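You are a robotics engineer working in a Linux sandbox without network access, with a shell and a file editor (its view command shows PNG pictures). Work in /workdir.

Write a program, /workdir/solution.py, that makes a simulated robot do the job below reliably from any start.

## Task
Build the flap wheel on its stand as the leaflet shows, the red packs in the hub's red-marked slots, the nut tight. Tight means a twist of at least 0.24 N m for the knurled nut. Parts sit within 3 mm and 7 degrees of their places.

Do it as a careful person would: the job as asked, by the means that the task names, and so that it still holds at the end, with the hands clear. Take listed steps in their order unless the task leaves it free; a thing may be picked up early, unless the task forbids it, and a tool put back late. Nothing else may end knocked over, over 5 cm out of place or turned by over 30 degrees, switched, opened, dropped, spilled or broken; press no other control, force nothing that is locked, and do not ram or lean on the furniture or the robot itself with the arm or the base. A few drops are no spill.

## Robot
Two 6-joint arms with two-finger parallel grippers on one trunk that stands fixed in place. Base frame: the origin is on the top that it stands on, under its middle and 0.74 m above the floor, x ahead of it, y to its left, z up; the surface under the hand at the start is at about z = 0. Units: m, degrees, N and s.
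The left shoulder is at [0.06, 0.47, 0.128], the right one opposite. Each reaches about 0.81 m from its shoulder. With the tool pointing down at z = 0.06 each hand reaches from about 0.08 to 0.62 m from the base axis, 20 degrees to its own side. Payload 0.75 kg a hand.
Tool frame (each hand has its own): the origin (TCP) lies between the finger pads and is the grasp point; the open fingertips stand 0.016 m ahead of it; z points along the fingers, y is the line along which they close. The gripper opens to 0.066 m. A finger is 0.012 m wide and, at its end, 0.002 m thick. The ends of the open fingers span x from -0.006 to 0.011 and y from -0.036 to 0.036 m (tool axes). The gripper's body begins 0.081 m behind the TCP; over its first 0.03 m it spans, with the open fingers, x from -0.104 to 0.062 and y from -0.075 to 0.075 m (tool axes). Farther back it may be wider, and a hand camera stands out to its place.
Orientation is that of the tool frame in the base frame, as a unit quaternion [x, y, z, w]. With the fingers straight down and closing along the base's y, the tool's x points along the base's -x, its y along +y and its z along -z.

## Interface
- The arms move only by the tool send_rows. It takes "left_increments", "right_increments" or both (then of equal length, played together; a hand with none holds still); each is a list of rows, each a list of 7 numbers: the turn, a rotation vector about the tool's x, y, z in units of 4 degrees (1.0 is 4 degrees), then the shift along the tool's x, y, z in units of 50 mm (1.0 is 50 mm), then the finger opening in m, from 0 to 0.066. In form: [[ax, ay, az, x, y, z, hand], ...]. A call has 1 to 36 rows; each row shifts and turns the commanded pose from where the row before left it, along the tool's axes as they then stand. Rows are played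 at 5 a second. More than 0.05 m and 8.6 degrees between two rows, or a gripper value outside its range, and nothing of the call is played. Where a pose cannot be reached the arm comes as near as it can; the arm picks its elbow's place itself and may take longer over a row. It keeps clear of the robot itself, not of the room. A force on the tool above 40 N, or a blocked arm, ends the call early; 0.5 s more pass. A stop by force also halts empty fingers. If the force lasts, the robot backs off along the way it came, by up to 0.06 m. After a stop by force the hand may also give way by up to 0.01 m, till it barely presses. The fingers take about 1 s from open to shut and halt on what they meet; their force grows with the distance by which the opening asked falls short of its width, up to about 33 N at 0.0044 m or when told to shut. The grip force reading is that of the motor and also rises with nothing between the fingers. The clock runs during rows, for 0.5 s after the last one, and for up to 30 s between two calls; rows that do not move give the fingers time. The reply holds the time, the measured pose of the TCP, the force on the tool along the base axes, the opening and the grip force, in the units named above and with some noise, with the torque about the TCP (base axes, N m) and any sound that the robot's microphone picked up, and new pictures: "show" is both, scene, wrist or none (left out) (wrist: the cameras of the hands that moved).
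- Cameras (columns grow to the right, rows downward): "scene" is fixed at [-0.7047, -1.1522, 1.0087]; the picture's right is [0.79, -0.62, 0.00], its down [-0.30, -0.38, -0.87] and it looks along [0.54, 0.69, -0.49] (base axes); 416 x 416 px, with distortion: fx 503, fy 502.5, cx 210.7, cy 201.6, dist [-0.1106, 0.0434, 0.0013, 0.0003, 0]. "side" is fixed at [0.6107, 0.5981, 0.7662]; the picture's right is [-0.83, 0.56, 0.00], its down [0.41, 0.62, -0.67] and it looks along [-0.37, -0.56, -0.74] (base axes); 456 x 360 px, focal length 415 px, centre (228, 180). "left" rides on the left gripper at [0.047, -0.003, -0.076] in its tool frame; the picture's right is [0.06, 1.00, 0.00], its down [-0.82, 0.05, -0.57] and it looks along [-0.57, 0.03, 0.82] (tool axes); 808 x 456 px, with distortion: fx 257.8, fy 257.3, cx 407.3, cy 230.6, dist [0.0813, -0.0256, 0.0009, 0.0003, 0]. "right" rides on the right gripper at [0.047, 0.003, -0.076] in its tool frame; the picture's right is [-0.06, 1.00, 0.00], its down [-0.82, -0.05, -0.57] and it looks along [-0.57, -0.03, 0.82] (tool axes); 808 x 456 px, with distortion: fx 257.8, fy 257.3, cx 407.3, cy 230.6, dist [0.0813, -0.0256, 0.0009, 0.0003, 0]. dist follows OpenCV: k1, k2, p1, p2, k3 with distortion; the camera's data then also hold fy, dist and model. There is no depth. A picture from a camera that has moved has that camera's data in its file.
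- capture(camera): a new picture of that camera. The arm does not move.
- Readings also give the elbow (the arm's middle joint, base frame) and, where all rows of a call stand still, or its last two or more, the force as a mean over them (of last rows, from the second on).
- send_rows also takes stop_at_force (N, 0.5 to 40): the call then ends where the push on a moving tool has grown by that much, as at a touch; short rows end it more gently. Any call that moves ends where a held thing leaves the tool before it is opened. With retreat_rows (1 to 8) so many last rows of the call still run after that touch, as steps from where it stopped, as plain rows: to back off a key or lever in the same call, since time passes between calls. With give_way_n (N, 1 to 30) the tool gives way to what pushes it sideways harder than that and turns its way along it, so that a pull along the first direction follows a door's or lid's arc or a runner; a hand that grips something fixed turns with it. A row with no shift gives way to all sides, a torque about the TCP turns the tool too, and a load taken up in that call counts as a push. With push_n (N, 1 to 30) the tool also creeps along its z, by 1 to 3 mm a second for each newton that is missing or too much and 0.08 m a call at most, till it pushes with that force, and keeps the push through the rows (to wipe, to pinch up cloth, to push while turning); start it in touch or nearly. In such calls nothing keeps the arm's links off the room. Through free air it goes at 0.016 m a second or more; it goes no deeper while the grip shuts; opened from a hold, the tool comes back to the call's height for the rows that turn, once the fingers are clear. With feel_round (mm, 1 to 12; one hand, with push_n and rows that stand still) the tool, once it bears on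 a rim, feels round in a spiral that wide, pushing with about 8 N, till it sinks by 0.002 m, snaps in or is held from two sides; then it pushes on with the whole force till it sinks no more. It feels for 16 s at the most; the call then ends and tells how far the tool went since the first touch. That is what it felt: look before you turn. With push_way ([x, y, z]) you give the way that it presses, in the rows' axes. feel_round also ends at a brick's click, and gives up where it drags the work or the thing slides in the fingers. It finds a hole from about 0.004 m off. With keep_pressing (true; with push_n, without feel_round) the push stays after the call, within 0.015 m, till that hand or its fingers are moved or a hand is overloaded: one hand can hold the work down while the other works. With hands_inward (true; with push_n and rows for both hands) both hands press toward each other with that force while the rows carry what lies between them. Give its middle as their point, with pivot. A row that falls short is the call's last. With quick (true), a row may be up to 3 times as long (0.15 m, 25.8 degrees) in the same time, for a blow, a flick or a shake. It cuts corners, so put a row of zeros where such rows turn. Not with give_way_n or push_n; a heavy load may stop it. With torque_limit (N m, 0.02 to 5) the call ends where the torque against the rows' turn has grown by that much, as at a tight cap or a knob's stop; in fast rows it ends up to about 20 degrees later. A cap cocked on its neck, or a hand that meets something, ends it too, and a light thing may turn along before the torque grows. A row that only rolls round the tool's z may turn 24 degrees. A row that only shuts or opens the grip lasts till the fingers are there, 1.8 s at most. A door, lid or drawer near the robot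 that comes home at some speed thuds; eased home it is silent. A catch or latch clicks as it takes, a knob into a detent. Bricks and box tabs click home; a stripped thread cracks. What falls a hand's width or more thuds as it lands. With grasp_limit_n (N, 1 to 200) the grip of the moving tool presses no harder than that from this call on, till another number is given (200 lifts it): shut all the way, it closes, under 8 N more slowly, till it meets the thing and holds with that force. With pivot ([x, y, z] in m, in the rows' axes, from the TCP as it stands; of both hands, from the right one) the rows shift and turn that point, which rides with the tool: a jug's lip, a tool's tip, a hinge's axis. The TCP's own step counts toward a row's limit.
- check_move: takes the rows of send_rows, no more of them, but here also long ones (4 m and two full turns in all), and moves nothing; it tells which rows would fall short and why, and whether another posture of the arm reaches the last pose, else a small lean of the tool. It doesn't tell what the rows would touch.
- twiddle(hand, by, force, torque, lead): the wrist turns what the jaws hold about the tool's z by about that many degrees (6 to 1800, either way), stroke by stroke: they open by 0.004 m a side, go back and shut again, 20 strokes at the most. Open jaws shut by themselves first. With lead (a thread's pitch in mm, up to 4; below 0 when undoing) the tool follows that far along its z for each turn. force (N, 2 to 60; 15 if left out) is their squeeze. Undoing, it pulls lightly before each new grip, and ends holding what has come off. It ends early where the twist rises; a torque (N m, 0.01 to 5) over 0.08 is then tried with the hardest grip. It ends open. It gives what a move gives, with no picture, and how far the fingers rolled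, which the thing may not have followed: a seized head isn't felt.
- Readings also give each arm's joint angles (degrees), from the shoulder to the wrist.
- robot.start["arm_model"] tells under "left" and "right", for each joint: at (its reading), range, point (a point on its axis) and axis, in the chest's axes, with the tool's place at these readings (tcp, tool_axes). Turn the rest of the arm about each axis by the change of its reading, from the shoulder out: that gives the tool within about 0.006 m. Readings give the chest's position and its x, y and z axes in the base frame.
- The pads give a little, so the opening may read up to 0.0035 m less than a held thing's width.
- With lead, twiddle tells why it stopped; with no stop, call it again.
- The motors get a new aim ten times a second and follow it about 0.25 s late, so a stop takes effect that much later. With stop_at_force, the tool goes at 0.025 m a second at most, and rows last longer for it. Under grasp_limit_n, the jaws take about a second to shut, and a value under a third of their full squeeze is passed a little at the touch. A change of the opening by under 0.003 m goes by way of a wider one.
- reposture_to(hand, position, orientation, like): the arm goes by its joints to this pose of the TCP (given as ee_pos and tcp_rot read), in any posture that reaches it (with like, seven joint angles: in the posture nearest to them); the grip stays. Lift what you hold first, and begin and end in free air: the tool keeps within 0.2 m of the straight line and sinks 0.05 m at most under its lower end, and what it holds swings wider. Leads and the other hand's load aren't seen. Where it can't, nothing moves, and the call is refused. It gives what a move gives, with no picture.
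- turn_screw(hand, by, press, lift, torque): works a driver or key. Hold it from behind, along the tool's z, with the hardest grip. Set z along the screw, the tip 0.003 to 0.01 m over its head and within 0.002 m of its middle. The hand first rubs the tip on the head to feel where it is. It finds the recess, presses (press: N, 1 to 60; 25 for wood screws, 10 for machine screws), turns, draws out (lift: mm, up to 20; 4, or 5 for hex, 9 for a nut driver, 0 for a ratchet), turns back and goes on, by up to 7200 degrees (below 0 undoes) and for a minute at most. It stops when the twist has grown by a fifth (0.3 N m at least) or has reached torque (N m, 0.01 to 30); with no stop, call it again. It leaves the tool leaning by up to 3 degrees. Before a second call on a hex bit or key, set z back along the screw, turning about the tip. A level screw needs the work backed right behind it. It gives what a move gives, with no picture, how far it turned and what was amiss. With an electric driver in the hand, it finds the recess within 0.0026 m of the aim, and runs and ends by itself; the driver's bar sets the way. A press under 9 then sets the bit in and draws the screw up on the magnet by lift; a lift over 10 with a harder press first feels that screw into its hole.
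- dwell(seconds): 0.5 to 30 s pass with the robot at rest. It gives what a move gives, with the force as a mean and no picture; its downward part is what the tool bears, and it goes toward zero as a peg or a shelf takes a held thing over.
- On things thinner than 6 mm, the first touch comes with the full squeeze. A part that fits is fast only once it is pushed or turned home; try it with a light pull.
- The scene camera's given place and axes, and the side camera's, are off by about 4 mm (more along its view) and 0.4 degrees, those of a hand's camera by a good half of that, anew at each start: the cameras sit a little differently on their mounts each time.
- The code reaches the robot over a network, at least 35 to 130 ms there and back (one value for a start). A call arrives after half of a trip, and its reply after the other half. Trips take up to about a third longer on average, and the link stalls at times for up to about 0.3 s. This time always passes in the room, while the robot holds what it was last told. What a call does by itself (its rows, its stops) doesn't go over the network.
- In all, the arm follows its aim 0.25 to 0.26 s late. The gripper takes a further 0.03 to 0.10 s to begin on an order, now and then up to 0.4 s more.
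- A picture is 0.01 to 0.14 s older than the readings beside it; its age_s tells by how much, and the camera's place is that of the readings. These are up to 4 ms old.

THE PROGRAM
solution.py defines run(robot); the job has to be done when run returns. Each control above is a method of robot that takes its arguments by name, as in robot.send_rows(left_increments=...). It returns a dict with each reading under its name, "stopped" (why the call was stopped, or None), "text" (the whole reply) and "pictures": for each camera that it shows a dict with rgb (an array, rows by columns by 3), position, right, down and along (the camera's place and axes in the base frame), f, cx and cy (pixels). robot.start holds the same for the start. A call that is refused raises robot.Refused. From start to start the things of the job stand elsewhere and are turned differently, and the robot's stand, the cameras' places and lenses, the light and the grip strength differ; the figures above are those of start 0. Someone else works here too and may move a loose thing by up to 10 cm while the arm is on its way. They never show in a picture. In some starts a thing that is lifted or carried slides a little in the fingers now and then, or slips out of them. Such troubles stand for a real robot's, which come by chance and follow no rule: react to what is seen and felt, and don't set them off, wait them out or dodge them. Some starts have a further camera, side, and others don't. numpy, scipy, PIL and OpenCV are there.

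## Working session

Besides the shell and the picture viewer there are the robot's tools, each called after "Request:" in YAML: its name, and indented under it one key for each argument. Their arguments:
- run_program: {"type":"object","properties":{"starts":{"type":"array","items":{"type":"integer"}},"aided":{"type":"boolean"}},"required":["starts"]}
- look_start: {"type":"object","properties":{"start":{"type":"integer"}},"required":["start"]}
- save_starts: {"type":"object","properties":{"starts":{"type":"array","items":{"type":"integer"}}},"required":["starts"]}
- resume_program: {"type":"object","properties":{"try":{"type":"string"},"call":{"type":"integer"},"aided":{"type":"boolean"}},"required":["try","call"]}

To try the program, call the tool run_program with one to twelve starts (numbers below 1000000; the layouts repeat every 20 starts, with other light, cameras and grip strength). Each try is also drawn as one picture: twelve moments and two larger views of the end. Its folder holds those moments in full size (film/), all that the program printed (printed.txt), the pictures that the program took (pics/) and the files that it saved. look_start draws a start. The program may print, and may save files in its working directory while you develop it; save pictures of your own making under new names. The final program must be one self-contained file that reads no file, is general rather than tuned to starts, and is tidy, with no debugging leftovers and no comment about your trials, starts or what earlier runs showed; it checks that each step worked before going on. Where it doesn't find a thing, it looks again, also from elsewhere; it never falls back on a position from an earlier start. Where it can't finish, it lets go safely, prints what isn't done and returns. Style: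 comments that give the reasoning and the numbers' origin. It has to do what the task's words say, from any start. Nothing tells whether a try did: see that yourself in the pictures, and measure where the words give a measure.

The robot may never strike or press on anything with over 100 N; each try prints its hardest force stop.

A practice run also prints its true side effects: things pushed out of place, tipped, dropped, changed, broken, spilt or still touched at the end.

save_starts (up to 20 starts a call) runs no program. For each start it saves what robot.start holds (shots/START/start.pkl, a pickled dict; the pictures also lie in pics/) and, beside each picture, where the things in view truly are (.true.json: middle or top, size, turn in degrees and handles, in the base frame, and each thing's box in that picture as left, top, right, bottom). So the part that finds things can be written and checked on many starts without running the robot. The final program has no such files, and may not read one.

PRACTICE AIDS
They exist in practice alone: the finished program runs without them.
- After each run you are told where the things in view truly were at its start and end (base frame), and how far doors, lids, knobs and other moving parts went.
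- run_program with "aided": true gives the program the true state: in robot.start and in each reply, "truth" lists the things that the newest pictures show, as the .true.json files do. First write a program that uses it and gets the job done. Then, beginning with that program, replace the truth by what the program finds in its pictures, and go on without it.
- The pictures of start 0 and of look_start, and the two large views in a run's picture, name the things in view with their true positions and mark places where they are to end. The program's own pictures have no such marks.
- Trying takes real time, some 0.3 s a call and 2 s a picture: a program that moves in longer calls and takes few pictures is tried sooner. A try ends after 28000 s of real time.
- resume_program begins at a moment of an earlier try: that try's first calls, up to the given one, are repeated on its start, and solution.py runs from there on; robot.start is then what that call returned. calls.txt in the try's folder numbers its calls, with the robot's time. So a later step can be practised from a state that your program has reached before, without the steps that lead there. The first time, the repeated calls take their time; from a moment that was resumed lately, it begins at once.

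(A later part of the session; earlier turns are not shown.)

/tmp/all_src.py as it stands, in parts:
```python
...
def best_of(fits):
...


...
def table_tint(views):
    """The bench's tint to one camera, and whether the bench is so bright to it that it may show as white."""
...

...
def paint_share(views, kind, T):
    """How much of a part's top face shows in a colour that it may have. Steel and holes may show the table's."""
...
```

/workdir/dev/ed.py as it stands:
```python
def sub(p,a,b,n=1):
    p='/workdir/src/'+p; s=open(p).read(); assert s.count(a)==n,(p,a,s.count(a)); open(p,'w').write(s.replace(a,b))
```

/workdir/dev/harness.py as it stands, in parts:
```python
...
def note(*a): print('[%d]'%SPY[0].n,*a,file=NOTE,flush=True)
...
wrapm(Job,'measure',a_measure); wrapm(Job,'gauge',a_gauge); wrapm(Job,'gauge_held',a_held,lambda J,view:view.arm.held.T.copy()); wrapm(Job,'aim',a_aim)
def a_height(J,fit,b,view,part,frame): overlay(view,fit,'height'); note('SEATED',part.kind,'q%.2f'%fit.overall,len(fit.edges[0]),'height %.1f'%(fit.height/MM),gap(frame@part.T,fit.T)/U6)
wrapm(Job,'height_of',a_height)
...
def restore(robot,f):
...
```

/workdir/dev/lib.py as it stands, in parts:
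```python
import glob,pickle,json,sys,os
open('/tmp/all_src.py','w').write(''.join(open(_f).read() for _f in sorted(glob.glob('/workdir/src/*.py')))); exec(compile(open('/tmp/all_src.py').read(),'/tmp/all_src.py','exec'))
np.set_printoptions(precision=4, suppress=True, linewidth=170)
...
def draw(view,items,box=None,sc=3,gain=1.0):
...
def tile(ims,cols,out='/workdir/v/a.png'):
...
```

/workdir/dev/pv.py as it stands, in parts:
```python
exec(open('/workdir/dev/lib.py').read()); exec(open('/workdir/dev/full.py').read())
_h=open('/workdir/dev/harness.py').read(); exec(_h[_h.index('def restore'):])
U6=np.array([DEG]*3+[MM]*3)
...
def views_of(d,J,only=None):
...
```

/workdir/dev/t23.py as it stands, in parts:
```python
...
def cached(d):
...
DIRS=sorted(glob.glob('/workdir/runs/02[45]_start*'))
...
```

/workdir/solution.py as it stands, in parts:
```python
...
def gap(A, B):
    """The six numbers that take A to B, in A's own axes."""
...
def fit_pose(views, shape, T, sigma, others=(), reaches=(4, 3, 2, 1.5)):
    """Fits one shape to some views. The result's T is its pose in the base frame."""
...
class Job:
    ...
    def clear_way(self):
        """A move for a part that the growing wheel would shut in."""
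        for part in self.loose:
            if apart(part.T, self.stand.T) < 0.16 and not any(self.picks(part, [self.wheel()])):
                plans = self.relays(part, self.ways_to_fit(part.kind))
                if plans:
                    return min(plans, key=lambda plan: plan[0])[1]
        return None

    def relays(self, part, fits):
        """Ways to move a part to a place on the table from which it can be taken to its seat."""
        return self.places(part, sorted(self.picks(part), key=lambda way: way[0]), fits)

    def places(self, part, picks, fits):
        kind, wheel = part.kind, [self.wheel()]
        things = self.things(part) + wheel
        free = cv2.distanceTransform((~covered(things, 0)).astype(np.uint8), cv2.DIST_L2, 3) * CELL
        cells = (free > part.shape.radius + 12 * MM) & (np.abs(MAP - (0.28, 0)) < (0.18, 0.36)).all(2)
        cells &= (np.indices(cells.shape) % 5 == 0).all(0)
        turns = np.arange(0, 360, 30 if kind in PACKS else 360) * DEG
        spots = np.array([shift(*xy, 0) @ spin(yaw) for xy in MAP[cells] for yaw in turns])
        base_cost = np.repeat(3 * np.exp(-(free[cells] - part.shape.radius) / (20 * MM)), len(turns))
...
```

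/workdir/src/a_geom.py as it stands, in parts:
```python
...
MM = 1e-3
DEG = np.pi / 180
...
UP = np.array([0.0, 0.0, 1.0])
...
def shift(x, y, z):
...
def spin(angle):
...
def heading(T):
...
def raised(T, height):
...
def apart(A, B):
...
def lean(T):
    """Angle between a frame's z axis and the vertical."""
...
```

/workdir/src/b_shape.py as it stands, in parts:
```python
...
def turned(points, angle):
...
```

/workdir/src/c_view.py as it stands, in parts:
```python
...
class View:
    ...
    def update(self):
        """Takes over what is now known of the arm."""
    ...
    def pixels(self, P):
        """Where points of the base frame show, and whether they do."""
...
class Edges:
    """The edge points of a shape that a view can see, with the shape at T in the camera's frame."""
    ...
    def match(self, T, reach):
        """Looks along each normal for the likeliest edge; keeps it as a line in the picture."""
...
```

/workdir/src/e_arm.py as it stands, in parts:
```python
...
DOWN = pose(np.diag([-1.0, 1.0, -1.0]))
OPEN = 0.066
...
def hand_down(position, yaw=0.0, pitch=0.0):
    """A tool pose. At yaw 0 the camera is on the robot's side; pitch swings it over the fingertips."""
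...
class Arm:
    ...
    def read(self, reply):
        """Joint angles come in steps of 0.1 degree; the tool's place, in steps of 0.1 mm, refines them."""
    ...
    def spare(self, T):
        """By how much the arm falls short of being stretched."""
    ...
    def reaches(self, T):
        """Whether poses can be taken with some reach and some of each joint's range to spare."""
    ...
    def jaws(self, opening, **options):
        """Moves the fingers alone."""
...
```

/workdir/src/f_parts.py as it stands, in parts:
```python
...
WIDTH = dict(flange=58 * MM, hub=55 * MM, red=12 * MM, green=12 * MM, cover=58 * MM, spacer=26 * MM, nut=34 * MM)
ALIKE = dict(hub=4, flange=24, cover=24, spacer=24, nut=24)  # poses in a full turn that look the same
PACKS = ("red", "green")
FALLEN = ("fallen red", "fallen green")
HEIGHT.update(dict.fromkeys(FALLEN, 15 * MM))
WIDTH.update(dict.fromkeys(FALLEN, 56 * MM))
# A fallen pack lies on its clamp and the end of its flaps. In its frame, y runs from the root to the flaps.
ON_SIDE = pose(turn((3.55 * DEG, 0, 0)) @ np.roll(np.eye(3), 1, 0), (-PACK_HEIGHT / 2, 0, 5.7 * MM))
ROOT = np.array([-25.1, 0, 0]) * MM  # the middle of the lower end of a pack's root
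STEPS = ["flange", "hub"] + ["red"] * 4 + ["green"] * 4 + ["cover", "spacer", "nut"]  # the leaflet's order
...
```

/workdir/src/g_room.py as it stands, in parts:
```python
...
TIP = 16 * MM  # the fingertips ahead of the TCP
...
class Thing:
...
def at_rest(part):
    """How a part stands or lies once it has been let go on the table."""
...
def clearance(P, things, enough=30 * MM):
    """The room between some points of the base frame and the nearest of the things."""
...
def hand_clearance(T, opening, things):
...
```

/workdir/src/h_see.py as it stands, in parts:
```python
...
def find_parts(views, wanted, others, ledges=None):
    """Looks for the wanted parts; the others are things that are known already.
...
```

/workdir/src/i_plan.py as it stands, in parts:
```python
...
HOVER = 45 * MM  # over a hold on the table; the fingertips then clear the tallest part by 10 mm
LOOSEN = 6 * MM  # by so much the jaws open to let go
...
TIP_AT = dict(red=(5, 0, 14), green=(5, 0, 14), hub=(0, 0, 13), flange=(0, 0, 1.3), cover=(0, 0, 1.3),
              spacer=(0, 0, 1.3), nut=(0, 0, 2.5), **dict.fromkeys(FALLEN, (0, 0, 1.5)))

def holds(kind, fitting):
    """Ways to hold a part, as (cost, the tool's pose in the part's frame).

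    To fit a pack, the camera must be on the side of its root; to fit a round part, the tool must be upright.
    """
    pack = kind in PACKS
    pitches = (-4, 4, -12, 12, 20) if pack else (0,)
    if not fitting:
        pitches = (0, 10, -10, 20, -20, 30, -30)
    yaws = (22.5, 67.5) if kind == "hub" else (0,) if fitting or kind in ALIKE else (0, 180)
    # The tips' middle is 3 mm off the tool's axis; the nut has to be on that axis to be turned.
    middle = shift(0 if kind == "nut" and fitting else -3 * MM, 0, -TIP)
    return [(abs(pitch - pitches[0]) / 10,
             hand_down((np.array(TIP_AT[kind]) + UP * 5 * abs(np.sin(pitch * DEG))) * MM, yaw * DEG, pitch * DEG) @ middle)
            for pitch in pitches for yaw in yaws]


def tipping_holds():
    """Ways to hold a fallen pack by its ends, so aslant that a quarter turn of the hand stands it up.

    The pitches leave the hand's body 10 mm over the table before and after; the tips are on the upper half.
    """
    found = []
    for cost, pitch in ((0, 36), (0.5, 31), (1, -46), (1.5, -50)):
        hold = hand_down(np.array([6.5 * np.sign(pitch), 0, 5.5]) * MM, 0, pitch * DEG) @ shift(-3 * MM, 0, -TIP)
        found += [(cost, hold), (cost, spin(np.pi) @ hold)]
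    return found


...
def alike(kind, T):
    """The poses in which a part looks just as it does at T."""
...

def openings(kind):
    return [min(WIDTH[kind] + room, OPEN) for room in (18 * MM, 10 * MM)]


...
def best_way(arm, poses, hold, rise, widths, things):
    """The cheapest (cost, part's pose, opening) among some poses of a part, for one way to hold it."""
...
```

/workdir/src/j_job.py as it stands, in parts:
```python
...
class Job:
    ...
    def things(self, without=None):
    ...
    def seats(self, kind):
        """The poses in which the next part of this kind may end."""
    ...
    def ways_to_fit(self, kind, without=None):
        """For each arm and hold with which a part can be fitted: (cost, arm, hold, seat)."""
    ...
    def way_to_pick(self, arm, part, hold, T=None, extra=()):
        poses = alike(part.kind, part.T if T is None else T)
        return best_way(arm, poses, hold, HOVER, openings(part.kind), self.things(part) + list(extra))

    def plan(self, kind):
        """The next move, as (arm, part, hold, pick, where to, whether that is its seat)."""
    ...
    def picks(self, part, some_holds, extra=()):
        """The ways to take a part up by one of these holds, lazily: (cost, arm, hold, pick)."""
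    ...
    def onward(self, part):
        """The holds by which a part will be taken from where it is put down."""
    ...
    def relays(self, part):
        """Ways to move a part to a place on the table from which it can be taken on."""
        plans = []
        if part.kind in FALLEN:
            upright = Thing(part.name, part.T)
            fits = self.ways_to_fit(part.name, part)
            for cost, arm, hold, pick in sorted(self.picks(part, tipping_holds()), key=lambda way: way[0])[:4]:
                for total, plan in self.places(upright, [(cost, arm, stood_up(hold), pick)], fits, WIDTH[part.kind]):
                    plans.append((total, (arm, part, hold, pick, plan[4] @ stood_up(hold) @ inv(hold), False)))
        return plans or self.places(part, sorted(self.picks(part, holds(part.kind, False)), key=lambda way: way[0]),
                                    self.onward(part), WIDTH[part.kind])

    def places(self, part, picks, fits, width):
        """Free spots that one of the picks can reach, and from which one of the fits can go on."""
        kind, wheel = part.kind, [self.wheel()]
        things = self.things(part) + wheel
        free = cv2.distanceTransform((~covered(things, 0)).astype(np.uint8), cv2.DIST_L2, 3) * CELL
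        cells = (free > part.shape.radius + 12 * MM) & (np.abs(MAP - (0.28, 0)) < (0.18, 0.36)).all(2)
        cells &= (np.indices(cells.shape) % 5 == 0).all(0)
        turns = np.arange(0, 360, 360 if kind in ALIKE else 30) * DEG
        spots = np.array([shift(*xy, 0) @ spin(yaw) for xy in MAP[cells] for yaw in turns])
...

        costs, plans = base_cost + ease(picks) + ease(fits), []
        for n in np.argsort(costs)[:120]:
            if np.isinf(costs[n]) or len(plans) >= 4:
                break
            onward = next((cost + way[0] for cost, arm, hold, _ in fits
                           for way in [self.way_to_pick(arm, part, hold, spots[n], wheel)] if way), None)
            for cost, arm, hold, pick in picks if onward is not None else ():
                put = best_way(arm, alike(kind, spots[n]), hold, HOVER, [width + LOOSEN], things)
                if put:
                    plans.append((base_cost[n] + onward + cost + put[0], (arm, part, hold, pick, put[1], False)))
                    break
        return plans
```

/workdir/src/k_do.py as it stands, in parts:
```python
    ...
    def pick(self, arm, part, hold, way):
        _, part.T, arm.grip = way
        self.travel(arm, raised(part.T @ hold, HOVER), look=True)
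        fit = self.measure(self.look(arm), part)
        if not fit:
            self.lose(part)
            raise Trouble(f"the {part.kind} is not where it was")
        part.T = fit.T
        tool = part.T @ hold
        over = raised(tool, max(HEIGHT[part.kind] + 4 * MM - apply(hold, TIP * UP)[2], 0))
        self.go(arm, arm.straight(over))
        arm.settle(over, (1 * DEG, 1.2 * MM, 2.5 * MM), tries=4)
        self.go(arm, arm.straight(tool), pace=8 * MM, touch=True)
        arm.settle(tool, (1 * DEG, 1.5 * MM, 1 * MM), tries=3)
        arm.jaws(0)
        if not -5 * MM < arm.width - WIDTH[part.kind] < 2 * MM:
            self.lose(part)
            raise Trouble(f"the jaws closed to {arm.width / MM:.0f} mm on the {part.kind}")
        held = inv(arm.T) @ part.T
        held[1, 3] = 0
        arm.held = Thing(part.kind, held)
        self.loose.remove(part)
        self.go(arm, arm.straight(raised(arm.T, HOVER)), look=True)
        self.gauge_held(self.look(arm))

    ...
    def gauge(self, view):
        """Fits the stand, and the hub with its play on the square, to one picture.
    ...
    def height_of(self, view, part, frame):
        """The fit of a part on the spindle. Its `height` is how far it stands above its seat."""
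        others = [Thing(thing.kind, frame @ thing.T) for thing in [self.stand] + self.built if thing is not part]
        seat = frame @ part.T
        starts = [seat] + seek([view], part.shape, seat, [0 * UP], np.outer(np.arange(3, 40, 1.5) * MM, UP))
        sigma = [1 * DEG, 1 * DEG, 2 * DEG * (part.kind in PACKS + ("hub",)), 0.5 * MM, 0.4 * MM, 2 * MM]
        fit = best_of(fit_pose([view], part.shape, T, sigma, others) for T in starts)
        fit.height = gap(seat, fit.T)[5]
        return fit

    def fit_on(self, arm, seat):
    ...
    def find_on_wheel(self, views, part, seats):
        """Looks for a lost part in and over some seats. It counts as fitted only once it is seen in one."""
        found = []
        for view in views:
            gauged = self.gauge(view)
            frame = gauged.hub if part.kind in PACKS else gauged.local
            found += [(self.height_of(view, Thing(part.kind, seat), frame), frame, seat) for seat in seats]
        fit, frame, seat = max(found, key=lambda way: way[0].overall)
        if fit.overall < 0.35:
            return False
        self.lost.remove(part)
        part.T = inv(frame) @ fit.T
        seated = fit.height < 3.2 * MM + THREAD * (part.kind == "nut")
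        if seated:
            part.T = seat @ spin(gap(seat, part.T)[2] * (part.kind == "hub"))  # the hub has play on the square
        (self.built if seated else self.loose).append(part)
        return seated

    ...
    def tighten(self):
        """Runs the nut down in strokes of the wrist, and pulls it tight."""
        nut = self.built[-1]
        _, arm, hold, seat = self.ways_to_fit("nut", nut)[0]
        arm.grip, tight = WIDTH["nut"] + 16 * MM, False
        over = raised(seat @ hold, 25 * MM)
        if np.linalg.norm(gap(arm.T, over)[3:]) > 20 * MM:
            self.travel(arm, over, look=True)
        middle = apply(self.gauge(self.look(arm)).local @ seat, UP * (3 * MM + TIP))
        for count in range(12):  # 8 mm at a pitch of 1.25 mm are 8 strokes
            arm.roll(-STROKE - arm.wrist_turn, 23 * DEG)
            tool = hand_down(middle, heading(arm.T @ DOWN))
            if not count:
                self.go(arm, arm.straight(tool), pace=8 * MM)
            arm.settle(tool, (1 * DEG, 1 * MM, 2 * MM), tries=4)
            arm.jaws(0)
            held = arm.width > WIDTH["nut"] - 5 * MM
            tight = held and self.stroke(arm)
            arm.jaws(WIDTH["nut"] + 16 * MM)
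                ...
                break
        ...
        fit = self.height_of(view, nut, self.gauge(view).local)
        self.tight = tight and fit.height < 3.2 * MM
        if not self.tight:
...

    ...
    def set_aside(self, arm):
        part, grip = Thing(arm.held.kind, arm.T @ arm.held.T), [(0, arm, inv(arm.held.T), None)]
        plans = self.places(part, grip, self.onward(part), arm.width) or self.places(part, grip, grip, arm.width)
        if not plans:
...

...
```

```bash
cd /workdir && export OMP_NUM_THREADS=1; (python dev/t28.py 0 4 & python dev/t28.py 1 4; wait) 2>&1 | tail -25; cat > dev/t29.py <<'EOF'
# false positives of find_on_wheel: look for the next part in the picture taken after the last one was seated
exec(open('/workdir/dev/pv.py').read())
import re
for d in sorted(glob.glob('/workdir/runs/019_start1[02367]'))[int(sys.argv[1])::2]:
    out=[]
    for f in sorted(glob.glob(d+'/state_*.pkl'),key=lambda f:f[-8:]):
        if 'trouble' in f or 'survey' in f: continue
        J=restore(None,f); n=int(f[-8:-4])
        for a in J.arms: a.dazzled=False; a.table_tint=np.zeros(2)
        for m,v in views_of(d,J,[n]):
            def q(kind,seats):
                g=J.gauge(v); frame=g.hub if kind in PACKS else g.local
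                fit=max((J.height_of(v,Thing(kind,s),frame) for s in seats),key=lambda f:f.overall); return '%.2f/%.0f'%(fit.overall,fit.height/MM)
            fp=''
            if len(J.built)<13: k=STEPS[len(J.built)]; fp=k[0]+' '+q(k,J.seats(k)[:4 if k in PACKS else 1])
            p=J.built.pop(); out.append('%s (%s)'%(p.kind[0]+' '+q(p.kind,[p.T]),fp))
    print(d[-2:],' '.join(out),flush=True)
EOF
(python dev/t29.py 0 & python dev/t29.py 1; wait) 2>&1 | tail
```

```text
Traceback (most recent call last):
  File "/workdir/dev/t28.py", line 2, in <module>
    exec(open('/workdir/dev/t23.py').read())
    ~~~~^^^^^^^^^^^^^^^^^^^^^^^^^^^^^^^^^^^^
  File "<string>", line 2, in <module>
  File "<string>", line 1, in <module>
  File "<string>", line 1, in <module>
  File "<string>", line 3, in <module>
NameError: name 'np' is not defined
14 13 [] max 1.3 mm yaw 1.8 leaf [-0.04 11.10 -4.09] [False, True] 24 s
51 13 [] max 0.7 mm yaw 0.8 leaf - [False, False] 22 s
90 13 [] max 1.3 mm yaw 0.6 leaf [0.41 9.17 -1.30] [False, False] 21 s
26 13 [] max 1.0 mm yaw 0.6 leaf [-0.51 6.44 -1.95] [False, False] 24 s
37 13 [] max 0.8 mm yaw 1.1 leaf - [False, False] 23 s
10 f 0.91/0 (h 0.19/3) h 0.84/1 (r 0.33/10) r 0.58/-0 (r 0.19/31) r 0.63/0 (r 0.30/37) r 0.71/-0 (r 0.20/25) r 0.63/2 (g 0.21/29) g 0.54/1 (g 0.20/30) g 0.57/1 (g 0.23/34) g 0.55/1 (g 0.00/0) g 0.59/1 (c 0.14/1) c 0.74/0 (s 0.12/18) s 0.72/1 (n 0.31/2) n 0.66/-1 ()
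12 f 0.83/1 (h 0.19/1) h 0.83/1 (r 0.27/29) r 0.62/0 (r 0.19/29) r 0.64/-0 (r 0.26/34) r 0.62/0 (r 0.13/25) r 0.60/1 (g 0.19/31) g 0.57/1 (g 0.15/28) g 0.55/1 (g 0.19/33) g 0.57/0 (g 0.00/0) g 0.61/2 (c 0.20/13) c 0.77/0 (s 0.14/18) s 0.73/1 (n 0.37/-2) n 0.66/-1 ()
13 f 0.91/1 (h 0.18/3) h 0.88/1 (r 0.29/1) r 0.62/1 (r 0.20/31) r 0.59/1 (r 0.11/4) r 0.55/2 (r 0.11/32) r 0.61/0 (g 0.19/2) g 0.49/1 (g 0.22/32) g 0.52/1 (g 0.21/28) g 0.44/0 (g 0.12/4) g 0.56/1 (c 0.23/13) c 0.71/0 (s 0.13/17) s 0.77/1 (n 0.27/2) n 0.69/0 ()
16 f 0.89/0 (h 0.24/5) h 0.89/0 (r 0.24/35) r 0.62/0 (r 0.24/35) r 0.58/0 (r 0.17/35) r 0.60/1 (r 0.21/26) r 0.61/1 (g 0.20/25) g 0.55/1 (g 0.23/34) g 0.57/2 (g 0.18/27) g 0.48/1 (g 0.14/30) g 0.56/1 (c 0.17/9) c 0.75/0 (s 0.12/19) s 0.76/1 (n 0.26/4) n 0.78/1 ()
17 f 0.86/1 (h 0.20/3) h 0.72/1 (r 0.17/5) r 0.50/1 (r 0.19/5) r 0.57/1 (r 0.09/4) r 0.42/2 (r 0.12/30) r 0.57/0 (g 0.75/33) g 0.53/0 (g 0.14/5) g 0.49/1 (g 0.09/0) g 0.56/1 (g 0.13/25) g 0.51/0 (c 0.12/9) c 0.65/1 (s 0.08/18) s 0.69/1 (n 0.23/-0) n 0.51/1 ()
```

```bash
cd /workdir && sed -i "s#open('/tmp/all_src.py','w').write(''.join(open(_f).read() for _f in sorted(glob.glob('/workdir/src/\*.py')))); exec(compile(open('/tmp/all_src.py').read(),'/tmp/all_src.py','exec'))#_src=''.join(open(_f).read() for _f in sorted(glob.glob('/workdir/src/*.py'))); open('/tmp/all_src.py','w').write(_src); exec(compile(_src,'/tmp/all_src.py','exec'))#" dev/lib.py && head -3 dev/lib.py && python - <<'EOF'
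s=open('/workdir/dev/t29.py').read()
s=s.replace("return '%.2f/%.0f'%(fit.overall,fit.height/MM)","return '%.2f/%d/%.1f'%(fit.overall,len(fit.edges[0]),paint_share([v],kind,fit.T))")
s=s.replace("a.table_tint=np.zeros(2)","a.table_tint=TT[a.hand]")
s=s.replace("    out=[]\n","""    out=[]; J=restore(None,glob.glob(d+'/state_survey*')[0]); V=[v for n,v in views_of(d,J,range(18))]; TT={a.hand:table_tint([v for v in V if v.arm is a])[0] for a in J.arms}
""")
open('/workdir/dev/t29.py','w').write(s)
EOF
export OMP_NUM_THREADS=1; (python dev/t29.py 0 & python dev/t29.py 1; wait) 2>&1 | tail
```

```text
import glob,pickle,json,sys,os
_src=''.join(open(_f).read() for _f in sorted(glob.glob('/workdir/src/*.py'))); open('/tmp/all_src.py','w').write(_src); exec(compile(_src,'/tmp/all_src.py','exec'))
np.set_printoptions(precision=4, suppress=True, linewidth=170)
10 f 0.91/116/1.0 (h 0.19/457/1.0) h 0.84/431/1.0 (r 0.33/245/0.0) r 0.58/103/1.0 (r 0.19/119/0.0) r 0.63/103/1.0 (r 0.30/107/0.2) r 0.71/103/1.0 (r 0.20/91/0.1) r 0.63/137/1.0 (g 0.21/249/0.1) g 0.54/101/0.8 (g 0.20/146/0.0) g 0.57/102/0.6 (g 0.23/175/0.2) g 0.55/101/0.7 (g 0.00/0/1.0) g 0.59/116/0.8 (c 0.14/65/0.1) c 0.74/146/1.0 (s 0.12/95/0.2) s 0.72/88/1.0 (n 0.31/65/0.3) n 0.66/72/1.0 ()
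12 f 0.83/117/1.0 (h 0.19/451/1.0) h 0.83/454/1.0 (r 0.27/272/0.0) r 0.62/108/1.0 (r 0.19/103/0.2) r 0.64/103/1.0 (r 0.26/106/0.1) r 0.62/115/1.0 (r 0.13/98/0.1) r 0.60/103/0.9 (g 0.19/195/0.0) g 0.57/103/0.8 (g 0.15/96/0.1) g 0.55/103/0.8 (g 0.19/93/0.1) g 0.57/103/0.8 (g 0.00/0/1.0) g 0.61/139/1.0 (c 0.20/63/0.1) c 0.77/146/1.0 (s 0.14/95/0.2) s 0.73/88/1.0 (n 0.37/60/0.4) n 0.66/72/1.0 ()
13 f 0.91/119/1.0 (h 0.18/459/1.0) h 0.88/439/1.0 (r 0.29/199/0.0) r 0.62/102/1.0 (r 0.20/159/0.0) r 0.59/101/0.9 (r 0.11/177/0.0) r 0.55/97/0.4 (r 0.11/261/0.0) r 0.61/112/1.0 (g 0.19/202/0.0) g 0.49/103/0.8 (g 0.22/93/0.2) g 0.52/101/0.6 (g 0.21/95/0.2) g 0.44/124/0.8 (g 0.12/152/0.0) g 0.56/101/0.4 (c 0.23/77/0.1) c 0.71/149/1.0 (s 0.13/94/0.2) s 0.77/86/1.0 (n 0.27/63/0.4) n 0.69/72/1.0 ()
16 f 0.89/120/1.0 (h 0.24/457/1.0) h 0.89/424/1.0 (r 0.24/278/0.0) r 0.62/103/1.0 (r 0.24/166/0.0) r 0.58/103/1.0 (r 0.17/213/0.0) r 0.60/101/1.0 (r 0.21/202/0.0) r 0.61/103/1.0 (g 0.20/192/0.0) g 0.55/103/0.3 (g 0.23/166/0.0) g 0.57/138/0.8 (g 0.18/203/0.0) g 0.48/128/1.0 (g 0.14/208/0.0) g 0.56/124/0.9 (c 0.17/66/0.1) c 0.75/147/1.0 (s 0.12/99/0.2) s 0.76/86/1.0 (n 0.26/64/0.3) n 0.78/72/1.0 ()
17 f 0.86/119/1.0 (h 0.20/452/1.0) h 0.72/454/1.0 (r 0.17/173/0.0) r 0.50/109/1.0 (r 0.19/152/0.0) r 0.57/104/0.9 (r 0.09/193/0.0) r 0.42/163/1.0 (r 0.12/260/0.0) r 0.57/108/1.0 (g 0.75/18/1.0) g 0.53/101/0.9 (g 0.14/152/0.0) g 0.49/102/0.7 (g 0.09/64/0.0) g 0.56/100/0.7 (g 0.13/242/0.0) g 0.51/101/0.9 (c 0.12/75/0.0) c 0.65/149/1.0 (s 0.08/95/0.2) s 0.69/86/1.0 (n 0.23/64/0.4) n 0.51/72/1.0 ()
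```

```bash
cd /workdir && cat > /tmp/e4.py <<'EOF'
exec(open('/workdir/dev/ed.py').read())
sub('k_do.py','''        """The fit of a part on the spindle. Its `height` is how far it stands above its seat."""''','''        """The fit of a part on the spindle, with its `height` over the seat and the `belief` in it.

        By edges and colour, a part that is there gets 0.65 to 1.2, and an empty seat at most 0.55.
        """''')
sub('k_do.py','''        fit = best_of(fit_pose([view], part.shape, T, sigma, others) for T in starts)
        fit.height = gap(seat, fit.T)[5]
        return fit
''','''        fits = [fit_pose([view], part.shape, T, sigma, others) for T in starts]
        for fit in fits:
            fit.height = gap(seat, fit.T)[5]
            fit.belief = (fit.overall + 0.3 * paint_share([view], part.kind, fit.T)) * (len(fit.edges[0]) > 40)
        return max(fits, key=lambda fit: fit.belief)
''')
sub('k_do.py','''key=lambda way: way[0].overall)
        if fit.overall < 0.35:''','''key=lambda way: way[0].belief)
        if fit.belief < 0.6:''')
sub('k_do.py','self.tight = tight and fit.height < 3.2 * MM','self.tight = tight and fit.height < 3.2 * MM')
h=open('/workdir/dev/harness.py').read()
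h=h.replace("note('SEATED',part.kind,'q%.2f'%fit.overall,","note('SEATED',part.kind,'q%.2f'%fit.belief,")
open('/workdir/dev/harness.py','w').write(h)
EOF
python /tmp/e4.py && cat src/*.py dev/harness.py dev/run1.py > solution.py && python -m pyflakes solution.py 2>/dev/null | head; python -c "
import ast;ast.parse(open('/workdir/solution.py').read())"; cat dev/t12.py
```

```text
# dry-run of the planner on truth layouts
exec(open('/workdir/dev/sv.py').read())
STAND={0:(.295,.09),1:(.295,.09),2:(.295,-.01),3:(.295,-.01),4:(.245,-.01),5:(.245,-.06),6:(.245,.09),7:(.295,-.01),8:(.295,-.01),9:(.295,-.01)}
def leafof(s):
    for f in glob.glob(f'/workdir/shots/{s}/pics/*.true.json'):
        for t in json.load(open(f))['things']:
            if t['name']=='leaflet': return Thing('leaflet',shift(*t['centre'][:2],0)@spin((t['yaw']+90)*DEG)@shift(-.0965,0,0))
for s in map(int,sys.argv[1:]):
    r=R(); r.start=pickle.load(open(f'/workdir/shots/{s}/start.pkl','rb'))
    J=Job(r); J.stand=Thing('stand',shift(*STAND[s],0)); J.fixtures.append(leafof(s)); J.loose=[Thing(k,T) for k,T in truth(s)]
    out=[]; t=time.time()
    for kind in STEPS:
        for n in range(6):
            p=J.clear_way() or J.plan(kind)
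            if not p: out.append(kind+' NONE'+str([(p.T[:2,3],round(heading(p.T)/DEG)) for p in J.loose if p.kind==kind])+str(len(J.ways_to_fit(kind)))); break
            arm,part,hold,pick,T,final=p
            part.T=T; pitch=np.arcsin(-hold[0,2]*np.sign(-hold[0,0]) if part.kind in PACKS else np.sin(lean(hold@DOWN)))/DEG
            out.append('%s%s:%s%.0f/%.1f'%(part.kind[0],'' if final else '>(%.2f,%.2f)'%tuple(T[:2,3]),arm.hand[0].upper(),pitch,pick[0]))
            if final: J.loose.remove(part); J.built.append(part); break
    print(s,'%.0fs'%(time.time()-t),' '.join(out),flush=True)
```

```bash
cd /workdir && cat > dev/t30.py <<'EOF'
# dry-run of the planner on the surveyed layouts, with packs that fall at random places
__name__='x'
exec(open('/workdir/dev/t23.py').read())
rng=np.random.default_rng(int(sys.argv[1]))
for d in DIRS[int(sys.argv[1])::int(sys.argv[2])]:
    s=int(d.split('start')[1]); J,views=cached(d); J.loose=find_parts(views,STEPS,J.things()); out=[]; t=time.time()
    for stage,kind in enumerate(STEPS):
        fell=False
        for n in range(7):
            p=J.plan(kind)
            if not p: out.append('NONE'+str([(p.kind,p.T[:2,3]*100,round(heading(p.T)/DEG),'%.0f'%(apart(p.T,J.stand.T)/MM)) for p in J.loose if p.name==kind and p.kind in FALLEN])); break
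            arm,part,hold,pick,T,final=p; J.loose.remove(part)
            if final and kind in PACKS and not fell and len(sys.argv)>3:
                fell=True
                for _ in range(100):
                    u=rng.random(); f=Thing('fallen '+kind,shift(*(u*T[:2,3]+(1-u)*part.T[:2,3]+rng.normal(size=2)*.025),0)@spin(rng.random()*6.3))
                    if clearance(f.points,J.things())>-1.5*MM: break
                J.loose.append(f); out.append('|F'); continue
            if final: J.built.append(Thing(kind,T)); out.append(kind[0]); break
            new=at_rest(Thing(part.kind,T)); J.loose.append(new); out.append('(%s%s%.0f)'%('^' if new.kind!=part.kind else '>',arm.hand[0].upper(),lean(hold@DOWN)/DEG))
        if len(J.built)<=stage:
            J.loose.remove([p for p in J.loose if p.name==kind and (p.kind in FALLEN or not fell)][0]); J.built.append(Thing(kind,J.seats(kind)[0]))
    print(s,'%.0fs'%(time.time()-t),' '.join(out),flush=True)
EOF
export OMP_NUM_THREADS=1; (python dev/t30.py 0 2 & python dev/t30.py 1 2; wait) 2>&1 | tail -22
```

```text
14 6s f h r r r r g g g NONE[] c s n
21 14s f (>R0) h (>L0) (>L10) r r r r g g g (>R0) g c (>R20) s (>R0) n
39 9s f h r r r (>L0) r g g g (>R0) g c s n
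44 11s f h (>L0) r r r (>R30) r g g g g c s n
51 12s f (>R0) h (>L0) r r r (>L20) r g g (>R0) g (>R0) g c (>R10) s n
60 12s f (>R0) h r r r (>L0) r g g (>R0) g (>L20) g c s (>R0) n
69 13s f h (>R0) r r r (>L10) r g g g (>R0) g c s n
83 9s f h (>R0) r r r r g g g g c s n
90 11s f h r r r r g g g g (>L10) c s n
93 8s f (>R0) h r r r r g g g (>R0) g c s n
25 11s f h r r r (>L0) r g g g g c s n
22 22s f h r r r r g g g g c (>R20) s (>R20) n
32 10s f h r r r (>L10) r g g g g c s n
26 12s f (>R0) h r r r r g g g g c s (>R0) n
36 10s f h r r r r g g g g c s n
35 13s f h (>R0) r r r (>L0) r g g g (>R0) g c s n
38 10s f h r r r r g g g g c s n
37 14s f h (>L0) r r r r g g (>R0) g (>L20) g c s n
68 10s f h r r r r g g g (>L30) g c s n
47 12s f h (>R0) (>L10) r r r r g g g g c s n
```

```bash
cd /workdir && export OMP_NUM_THREADS=1; (timeout 560 python dev/t30.py 0 4 f & timeout 560 python dev/t30.py 1 4 f; wait) 2>&1 | tail -22
```

```text
14 25s f h |F (^L36) r |F r |F (^L36) (^L36) r |F (^R46) r |F (^R36) g |F (>R0) (^R36) g |F NONE[('fallen green', array([21.64, -6.79]), 86, '101')] NONE[] c s n
21 33s f (>R0) h (>L0) (>L10) |F (^L36) r |F (>L0) (^L36) r |F (^L36) r |F (^L36) r |F (>L0) (^L36) g |F (^L36) g |F (>R0) g NONE[('fallen green', array([38.59, 6.38]), 53, '95')] c (>R20) s (>R0) n
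51 36s f (>R0) h (>L0) |F (^L36) r |F (^L36) r |F (>L20) r NONE[('fallen red', array([27.62, 20.58]), -25, '118')] |F (^L46) g |F (^L36) g (>R0) |F (>L0) (^L36) g (>R0) |F (^R36) g c (>R10) s n
60 40s f (>R0) h |F (>L10) (^R36) r |F (^L36) r |F (^L36) r (>L0) |F (^L50) r |F (>L0) (^L36) g |F (^R36) g (>R0) |F (>R0) (^R36) g (>L20) |F NONE[('fallen green', array([20.54, 11.69]), -124, '92')] c s (>R0) n
90 37s f h |F (^L36) r |F (^L36) r |F (^L36) r |F (^L36) r |F g |F (^R31) g |F (>R10) (^R36) g NONE[('fallen green', array([37.09, -10.36]), 51, '119')] (>L10) c s n
93 30s f (>R0) h |F (^L46) r |F (>L0) (^L36) r |F (^L50) r |F (>L0) (^L36) r |F (^R36) g |F (^L36) g |F (^R36) g |F (^R36) g c s n
26 32s f (>R0) h |F (^L36) r |F (>L0) (^L36) r |F r NONE[('fallen red', array([16.21, 11.81]), -117, '90')] |F (^R31) g |F (^R36) g |F (^L36) g |F (>R0) (^R36) g c s (>R0) n
32 31s f h |F (^L36) r |F (^L36) r |F (^L36) r (>L10) |F (^R36) r |F (^R36) g |F (>R0) (^R36) g |F g NONE[('fallen green', array([20.11, 4.53]), 27, '108')] c s n
38 32s f h |F (^L46) r |F (>L0) (^L36) r |F (^L36) r |F (^L46) r |F (^R36) g |F (>R0) (^R36) g |F (>L0) (^L36) g |F (^R36) g c s n
37 38s f h (>L0) |F (^L36) r |F (^L46) r |F (^L31) r |F (^L36) r |F (>L0) (^L36) g |F (^R36) g (>R0) |F (>R10) (^R36) g (>L20) |F (^L36) g c s n
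```

```bash
cd /workdir && cat > /tmp/t.py <<'EOF'
__name__='x'
exec(open('/workdir/dev/t23.py').read())
J,views=cached('/workdir/runs/024_start14'); J.loose=find_parts(views,STEPS,J.things())
print('stand',J.stand.T[:2,3]*100,[(f.kind,f.T[:2,3]*100,round(heading(f.T)/DEG)) for f in J.fixtures[3:]])
for stage,kind in enumerate(STEPS):
    p=J.plan(kind)
    if not p: break
    arm,part,hold,pick,T,final=p; J.loose.remove(part); J.built.append(Thing(kind,T))
print([(p.kind,p.T[:2,3]*100,round(heading(p.T)/DEG)) for p in J.loose])
part=[p for p in J.loose if p.kind==kind][0]
print(len(J.ways_to_fit(kind)),len(list(J.picks(part,holds(kind,False)))))
for c,h in holds(kind,False):
    t=part.T@h
    print('%.1f'%c,h[:3,2],[bool(a.reaches(np.array([t,raised(t,HOVER)])).all()) for a in J.arms],['%.0f'%(a.spare(raised(t,HOVER))/MM) for a in J.arms],[(th.kind,round(hand_clearance(t,.022,[th])/MM)) for th in J.things(part) if hand_clearance(t,.022,[th])<0.002])
EOF
python /tmp/t.py
```

```text
stand [30.10 -1.35] [('leaflet', array([52.94, -29.36]), 39), ('bin', array([59.25, -57.75]), 90)]
[('spacer', array([25.34, -21.76]), 0), ('green', array([39.52, -16.30]), 109), ('cover', array([34.08, 22.06]), 0), ('nut', array([25.79, -33.96]), 0)]
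7 0
0.0 [0.00 0.00 -1.00] [False, True] ['-118', '124'] [('leaflet', -21)]
0.0 [0.00 0.00 -1.00] [False, True] ['-124', '126'] [('leaflet', -19)]
1.0 [-0.17 0.00 -0.98] [False, True] ['-81', '109'] [('leaflet', -20)]
1.0 [0.17 -0.00 -0.98] [False, True] ['-159', '140'] [('leaflet', -12)]
1.0 [0.17 0.00 -0.98] [False, True] ['-154', '138'] [('leaflet', -13)]
1.0 [-0.17 0.00 -0.98] [False, True] ['-87', '111'] [('leaflet', -22)]
2.0 [-0.34 0.00 -0.94] [False, True] ['-44', '94'] [('leaflet', -22), ('hub', 1), ('red', -5), ('green', -7)]
2.0 [0.34 -0.00 -0.94] [False, True] ['-193', '153'] [('leaflet', -5)]
2.0 [0.34 0.00 -0.94] [False, True] ['-188', '151'] [('leaflet', -6)]
2.0 [-0.34 0.00 -0.94] [False, True] ['-50', '96'] [('leaflet', -22)]
3.0 [-0.50 0.00 -0.87] [False, True] ['-8', '80'] [('leaflet', -23), ('hub', -14), ('red', -11), ('green', -10)]
3.0 [0.50 -0.00 -0.87] [False, True] ['-224', '165'] [('leaflet', -1)]
3.0 [0.50 0.00 -0.87] [False, True] ['-219', '163'] [('leaflet', -1)]
3.0 [-0.50 0.00 -0.87] [False, True] ['-14', '82'] [('leaflet', -20), ('green', -6)]
```

```bash
cd /workdir && cat >> /tmp/t.py <<'EOF'
L=J.fixtures[3]; ims=[]
V=sorted(views,key=lambda v:-v.pixels(part.points)[1].mean()/np.linalg.norm(v.eye-part.T[:3,3]))[:4]
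for v in V:
    T=v.back@L.T; e=Edges(v,L.shape,T).match(T,3)
    c=v.pixels(part.T[:3,3])[0].astype(int); x0=max(c[0]-130,0); y0=max(c[1]-110,0)
    ims.append(draw(v,[(e,T)],(x0,y0,x0+260,y0+180),2))
tile(ims,2)
EOF
python /tmp/t.py >/dev/null; grep -o '"name": "leaflet"[^}]*' shots/14/pics/000_scene.true.json | head -2
```

```text
"name": "leaflet", "centre": [0.584, -0.015, 0.133], "size": [0.42, 0.193, 0.265], "yaw": -97.0, "tilt": 0, "foot_top_z": [0.0, 0.265], "box": [24, 27, 190, 200]
```

View /workdir/v/a.png

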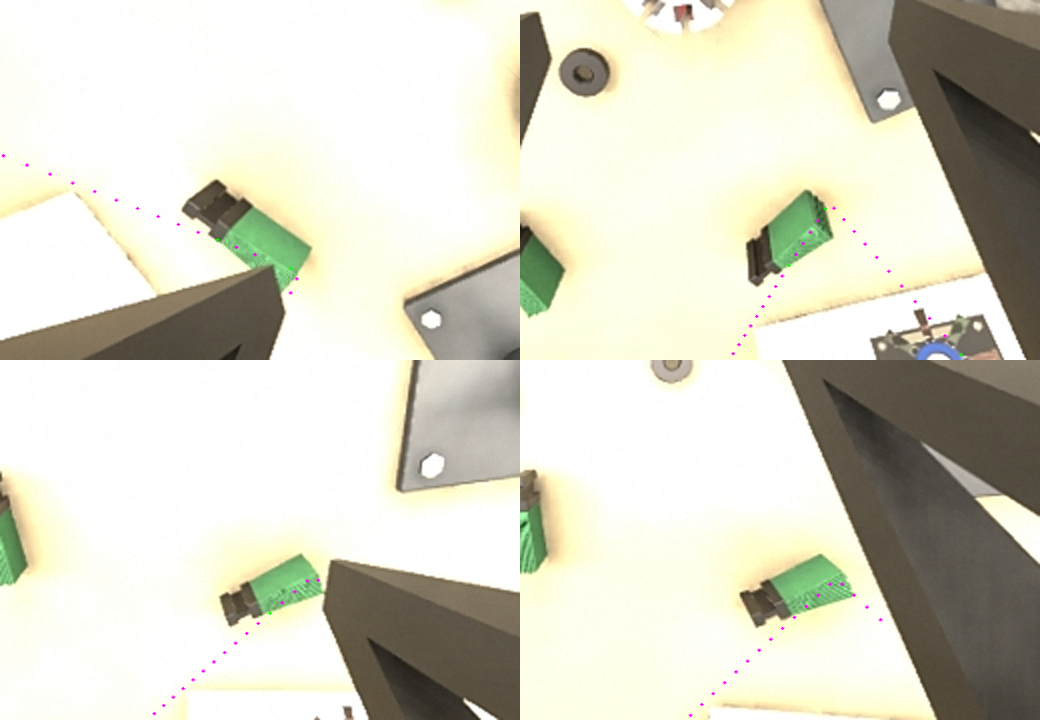

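```bash
cd /workdir && cat > /tmp/e5.py <<'EOF'
exec(open('/workdir/dev/ed.py').read())
sub('f_parts.py','''WIDTH.update(dict.fromkeys(FALLEN, 56 * MM))
''','''WIDTH.update(dict.fromkeys(FALLEN, 56 * MM))
CROSSWISE = dict(zip(PACKS + FALLEN, np.array([56, 56, 35, 35]) * MM))  # the width along x rather than y
''')
s=open('/workdir/src/i_plan.py').read()
a=s.index('def holds('); b=s.index('def tipping_holds')
s=s[:a]+'''def holds(kind, fitting):
    """Ways to hold a part, as (cost, the tool's pose in the part's frame).

    To fit a pack, the camera must be on the side of its root; to fit a round part, the tool must be upright.
    """
    pitches = (0, 10, -10, 20, -20, 30, -30, -42) if not fitting else (-4, 4, -12, 12, 20) if kind in PACKS else (0,)
    yaws = (22.5, 67.5) if kind == "hub" else (0,) if fitting or kind in ALIKE else (0, 180, 90, 270)
    # The tips' middle is 3 mm off the tool's axis; the nut has to be on that axis to be turned.
    middle = shift(0 if kind == "nut" and fitting else -3 * MM, 0, -TIP)
    found = []
    for pitch in pitches:
        for yaw in yaws:
            by_ends = kind in PACKS and yaw % 180 > 0
            tip = np.multiply(TIP_AT[kind], (not by_ends, 1, 1)) + UP * 5 * abs(np.sin(pitch * DEG))
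            found.append((abs(pitch - pitches[0]) / 10 + 2 * by_ends, hand_down(tip * MM, yaw * DEG, pitch * DEG) @ middle))
    return found


'''+s[b:]
s=s.replace('''def openings(kind):
    return [min(WIDTH[kind] + room, OPEN) for room in (18 * MM, 10 * MM)]
''','''def span(kind, hold):
    """A part's width between the jaws."""
    return CROSSWISE[kind] if kind in CROSSWISE and abs(hold[0, 1]) > 0.7 else WIDTH[kind]
''')
open('/workdir/src/i_plan.py','w').write(s)
sub('j_job.py','''        poses = alike(part.kind, part.T if T is None else T)
        return best_way(arm, poses, hold, HOVER, openings(part.kind), self.things(part) + list(extra))''','''        poses = alike(part.kind, part.T if T is None else T)
        openings = {min(span(part.kind, hold) + room, OPEN) for room in (18 * MM, 10 * MM)}
        return best_way(arm, poses, hold, HOVER, sorted(openings, reverse=True), self.things(part) + list(extra))''')
sub('j_job.py',', fits, WIDTH[part.kind]):',', fits):')
sub('j_job.py','''        return plans or self.places(part, sorted(self.picks(part, holds(part.kind, False)), key=lambda way: way[0]),
                                    self.onward(part), WIDTH[part.kind])''','''        if plans:
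            return plans
        picks = sorted(self.picks(part, holds(part.kind, False)), key=lambda way: way[0])
        return self.places(part, picks[:12], self.onward(part))''')
sub('j_job.py','picks, fits, width):','picks, fits):')
sub('j_job.py','[width + LOOSEN]','[span(kind, hold) + LOOSEN]')
sub('k_do.py','self.onward(part), arm.width) or self.places(part, grip, grip, arm.width)','self.onward(part)) or self.places(part, grip, grip)')
sub('k_do.py','arm.width - WIDTH[part.kind] < 2 * MM','arm.width - span(part.kind, hold) < 2 * MM')
EOF
python /tmp/e5.py; export OMP_NUM_THREADS=1; python dev/t23.py 0 20; cat > dev/t31.py <<'EOF'
# where can a fallen pack near the wheel be picked?
__name__='x'
exec(open('/workdir/dev/t23.py').read())
rng=np.random.default_rng(int(sys.argv[1])); R=[]
for d in DIRS[int(sys.argv[1])::4]:
    J,views=cached(d); J.loose=[]
    for stage,kind in enumerate(STEPS[:10]):
        seat=J.seats(kind)[rng.integers(len(J.seats(kind)))]
        if kind in PACKS:
            for _ in range(6):
                r=rng.uniform(.05,.13); a=heading(seat)+rng.normal()*.4
                f=Thing('fallen '+kind,shift(*(J.stand.T[:2,3]+r*np.array([np.cos(a),np.sin(a)])),0)@spin(rng.random()*6.3))
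                if clearance(f.points,J.things())<-1.5*MM: f.T=raised(f.T,.01)
                if clearance(f.points,J.things())<-1.5*MM: continue
                R.append((r,kind=='green',any(J.picks(f,holds(f.kind,False)))))
        J.built.append(Thing(kind,seat))
R=np.array(R)
for g in (0,1): print([ '%.0f: %d/%d'%(lo*1000,R[k,2].sum(),k.sum()) for lo in np.arange(.05,.13,.02) for k in [(R[:,0]>lo)&(R[:,0]<lo+.02)&(R[:,1]==g)]])
EOF
(python dev/t31.py 0 & python dev/t31.py 1; wait) 2>&1 | tail
```

```text
14 [(array([0.08, -0.22], dtype=float32), False), (array([0.02, -0.14], dtype=float32), True)] stand [30.10 -1.35] 8 leaf q0.43 [-0.04 11.10 -4.09] bins [array([59.25, -57.75])] 5 8
['50: 22/22', '70: 22/22', '90: 23/23', '110: 24/24']
['50: 12/16', '70: 12/15', '90: 25/26', '110: 35/35']
['50: 16/17', '70: 17/17', '90: 25/25', '110: 37/37']
['50: 11/20', '70: 9/15', '90: 23/23', '110: 27/27']
```

```bash
cd /workdir && cat src/*.py dev/harness.py dev/run1.py > solution.py && cp -r src /tmp/src_026
```

```text
(no output)
```

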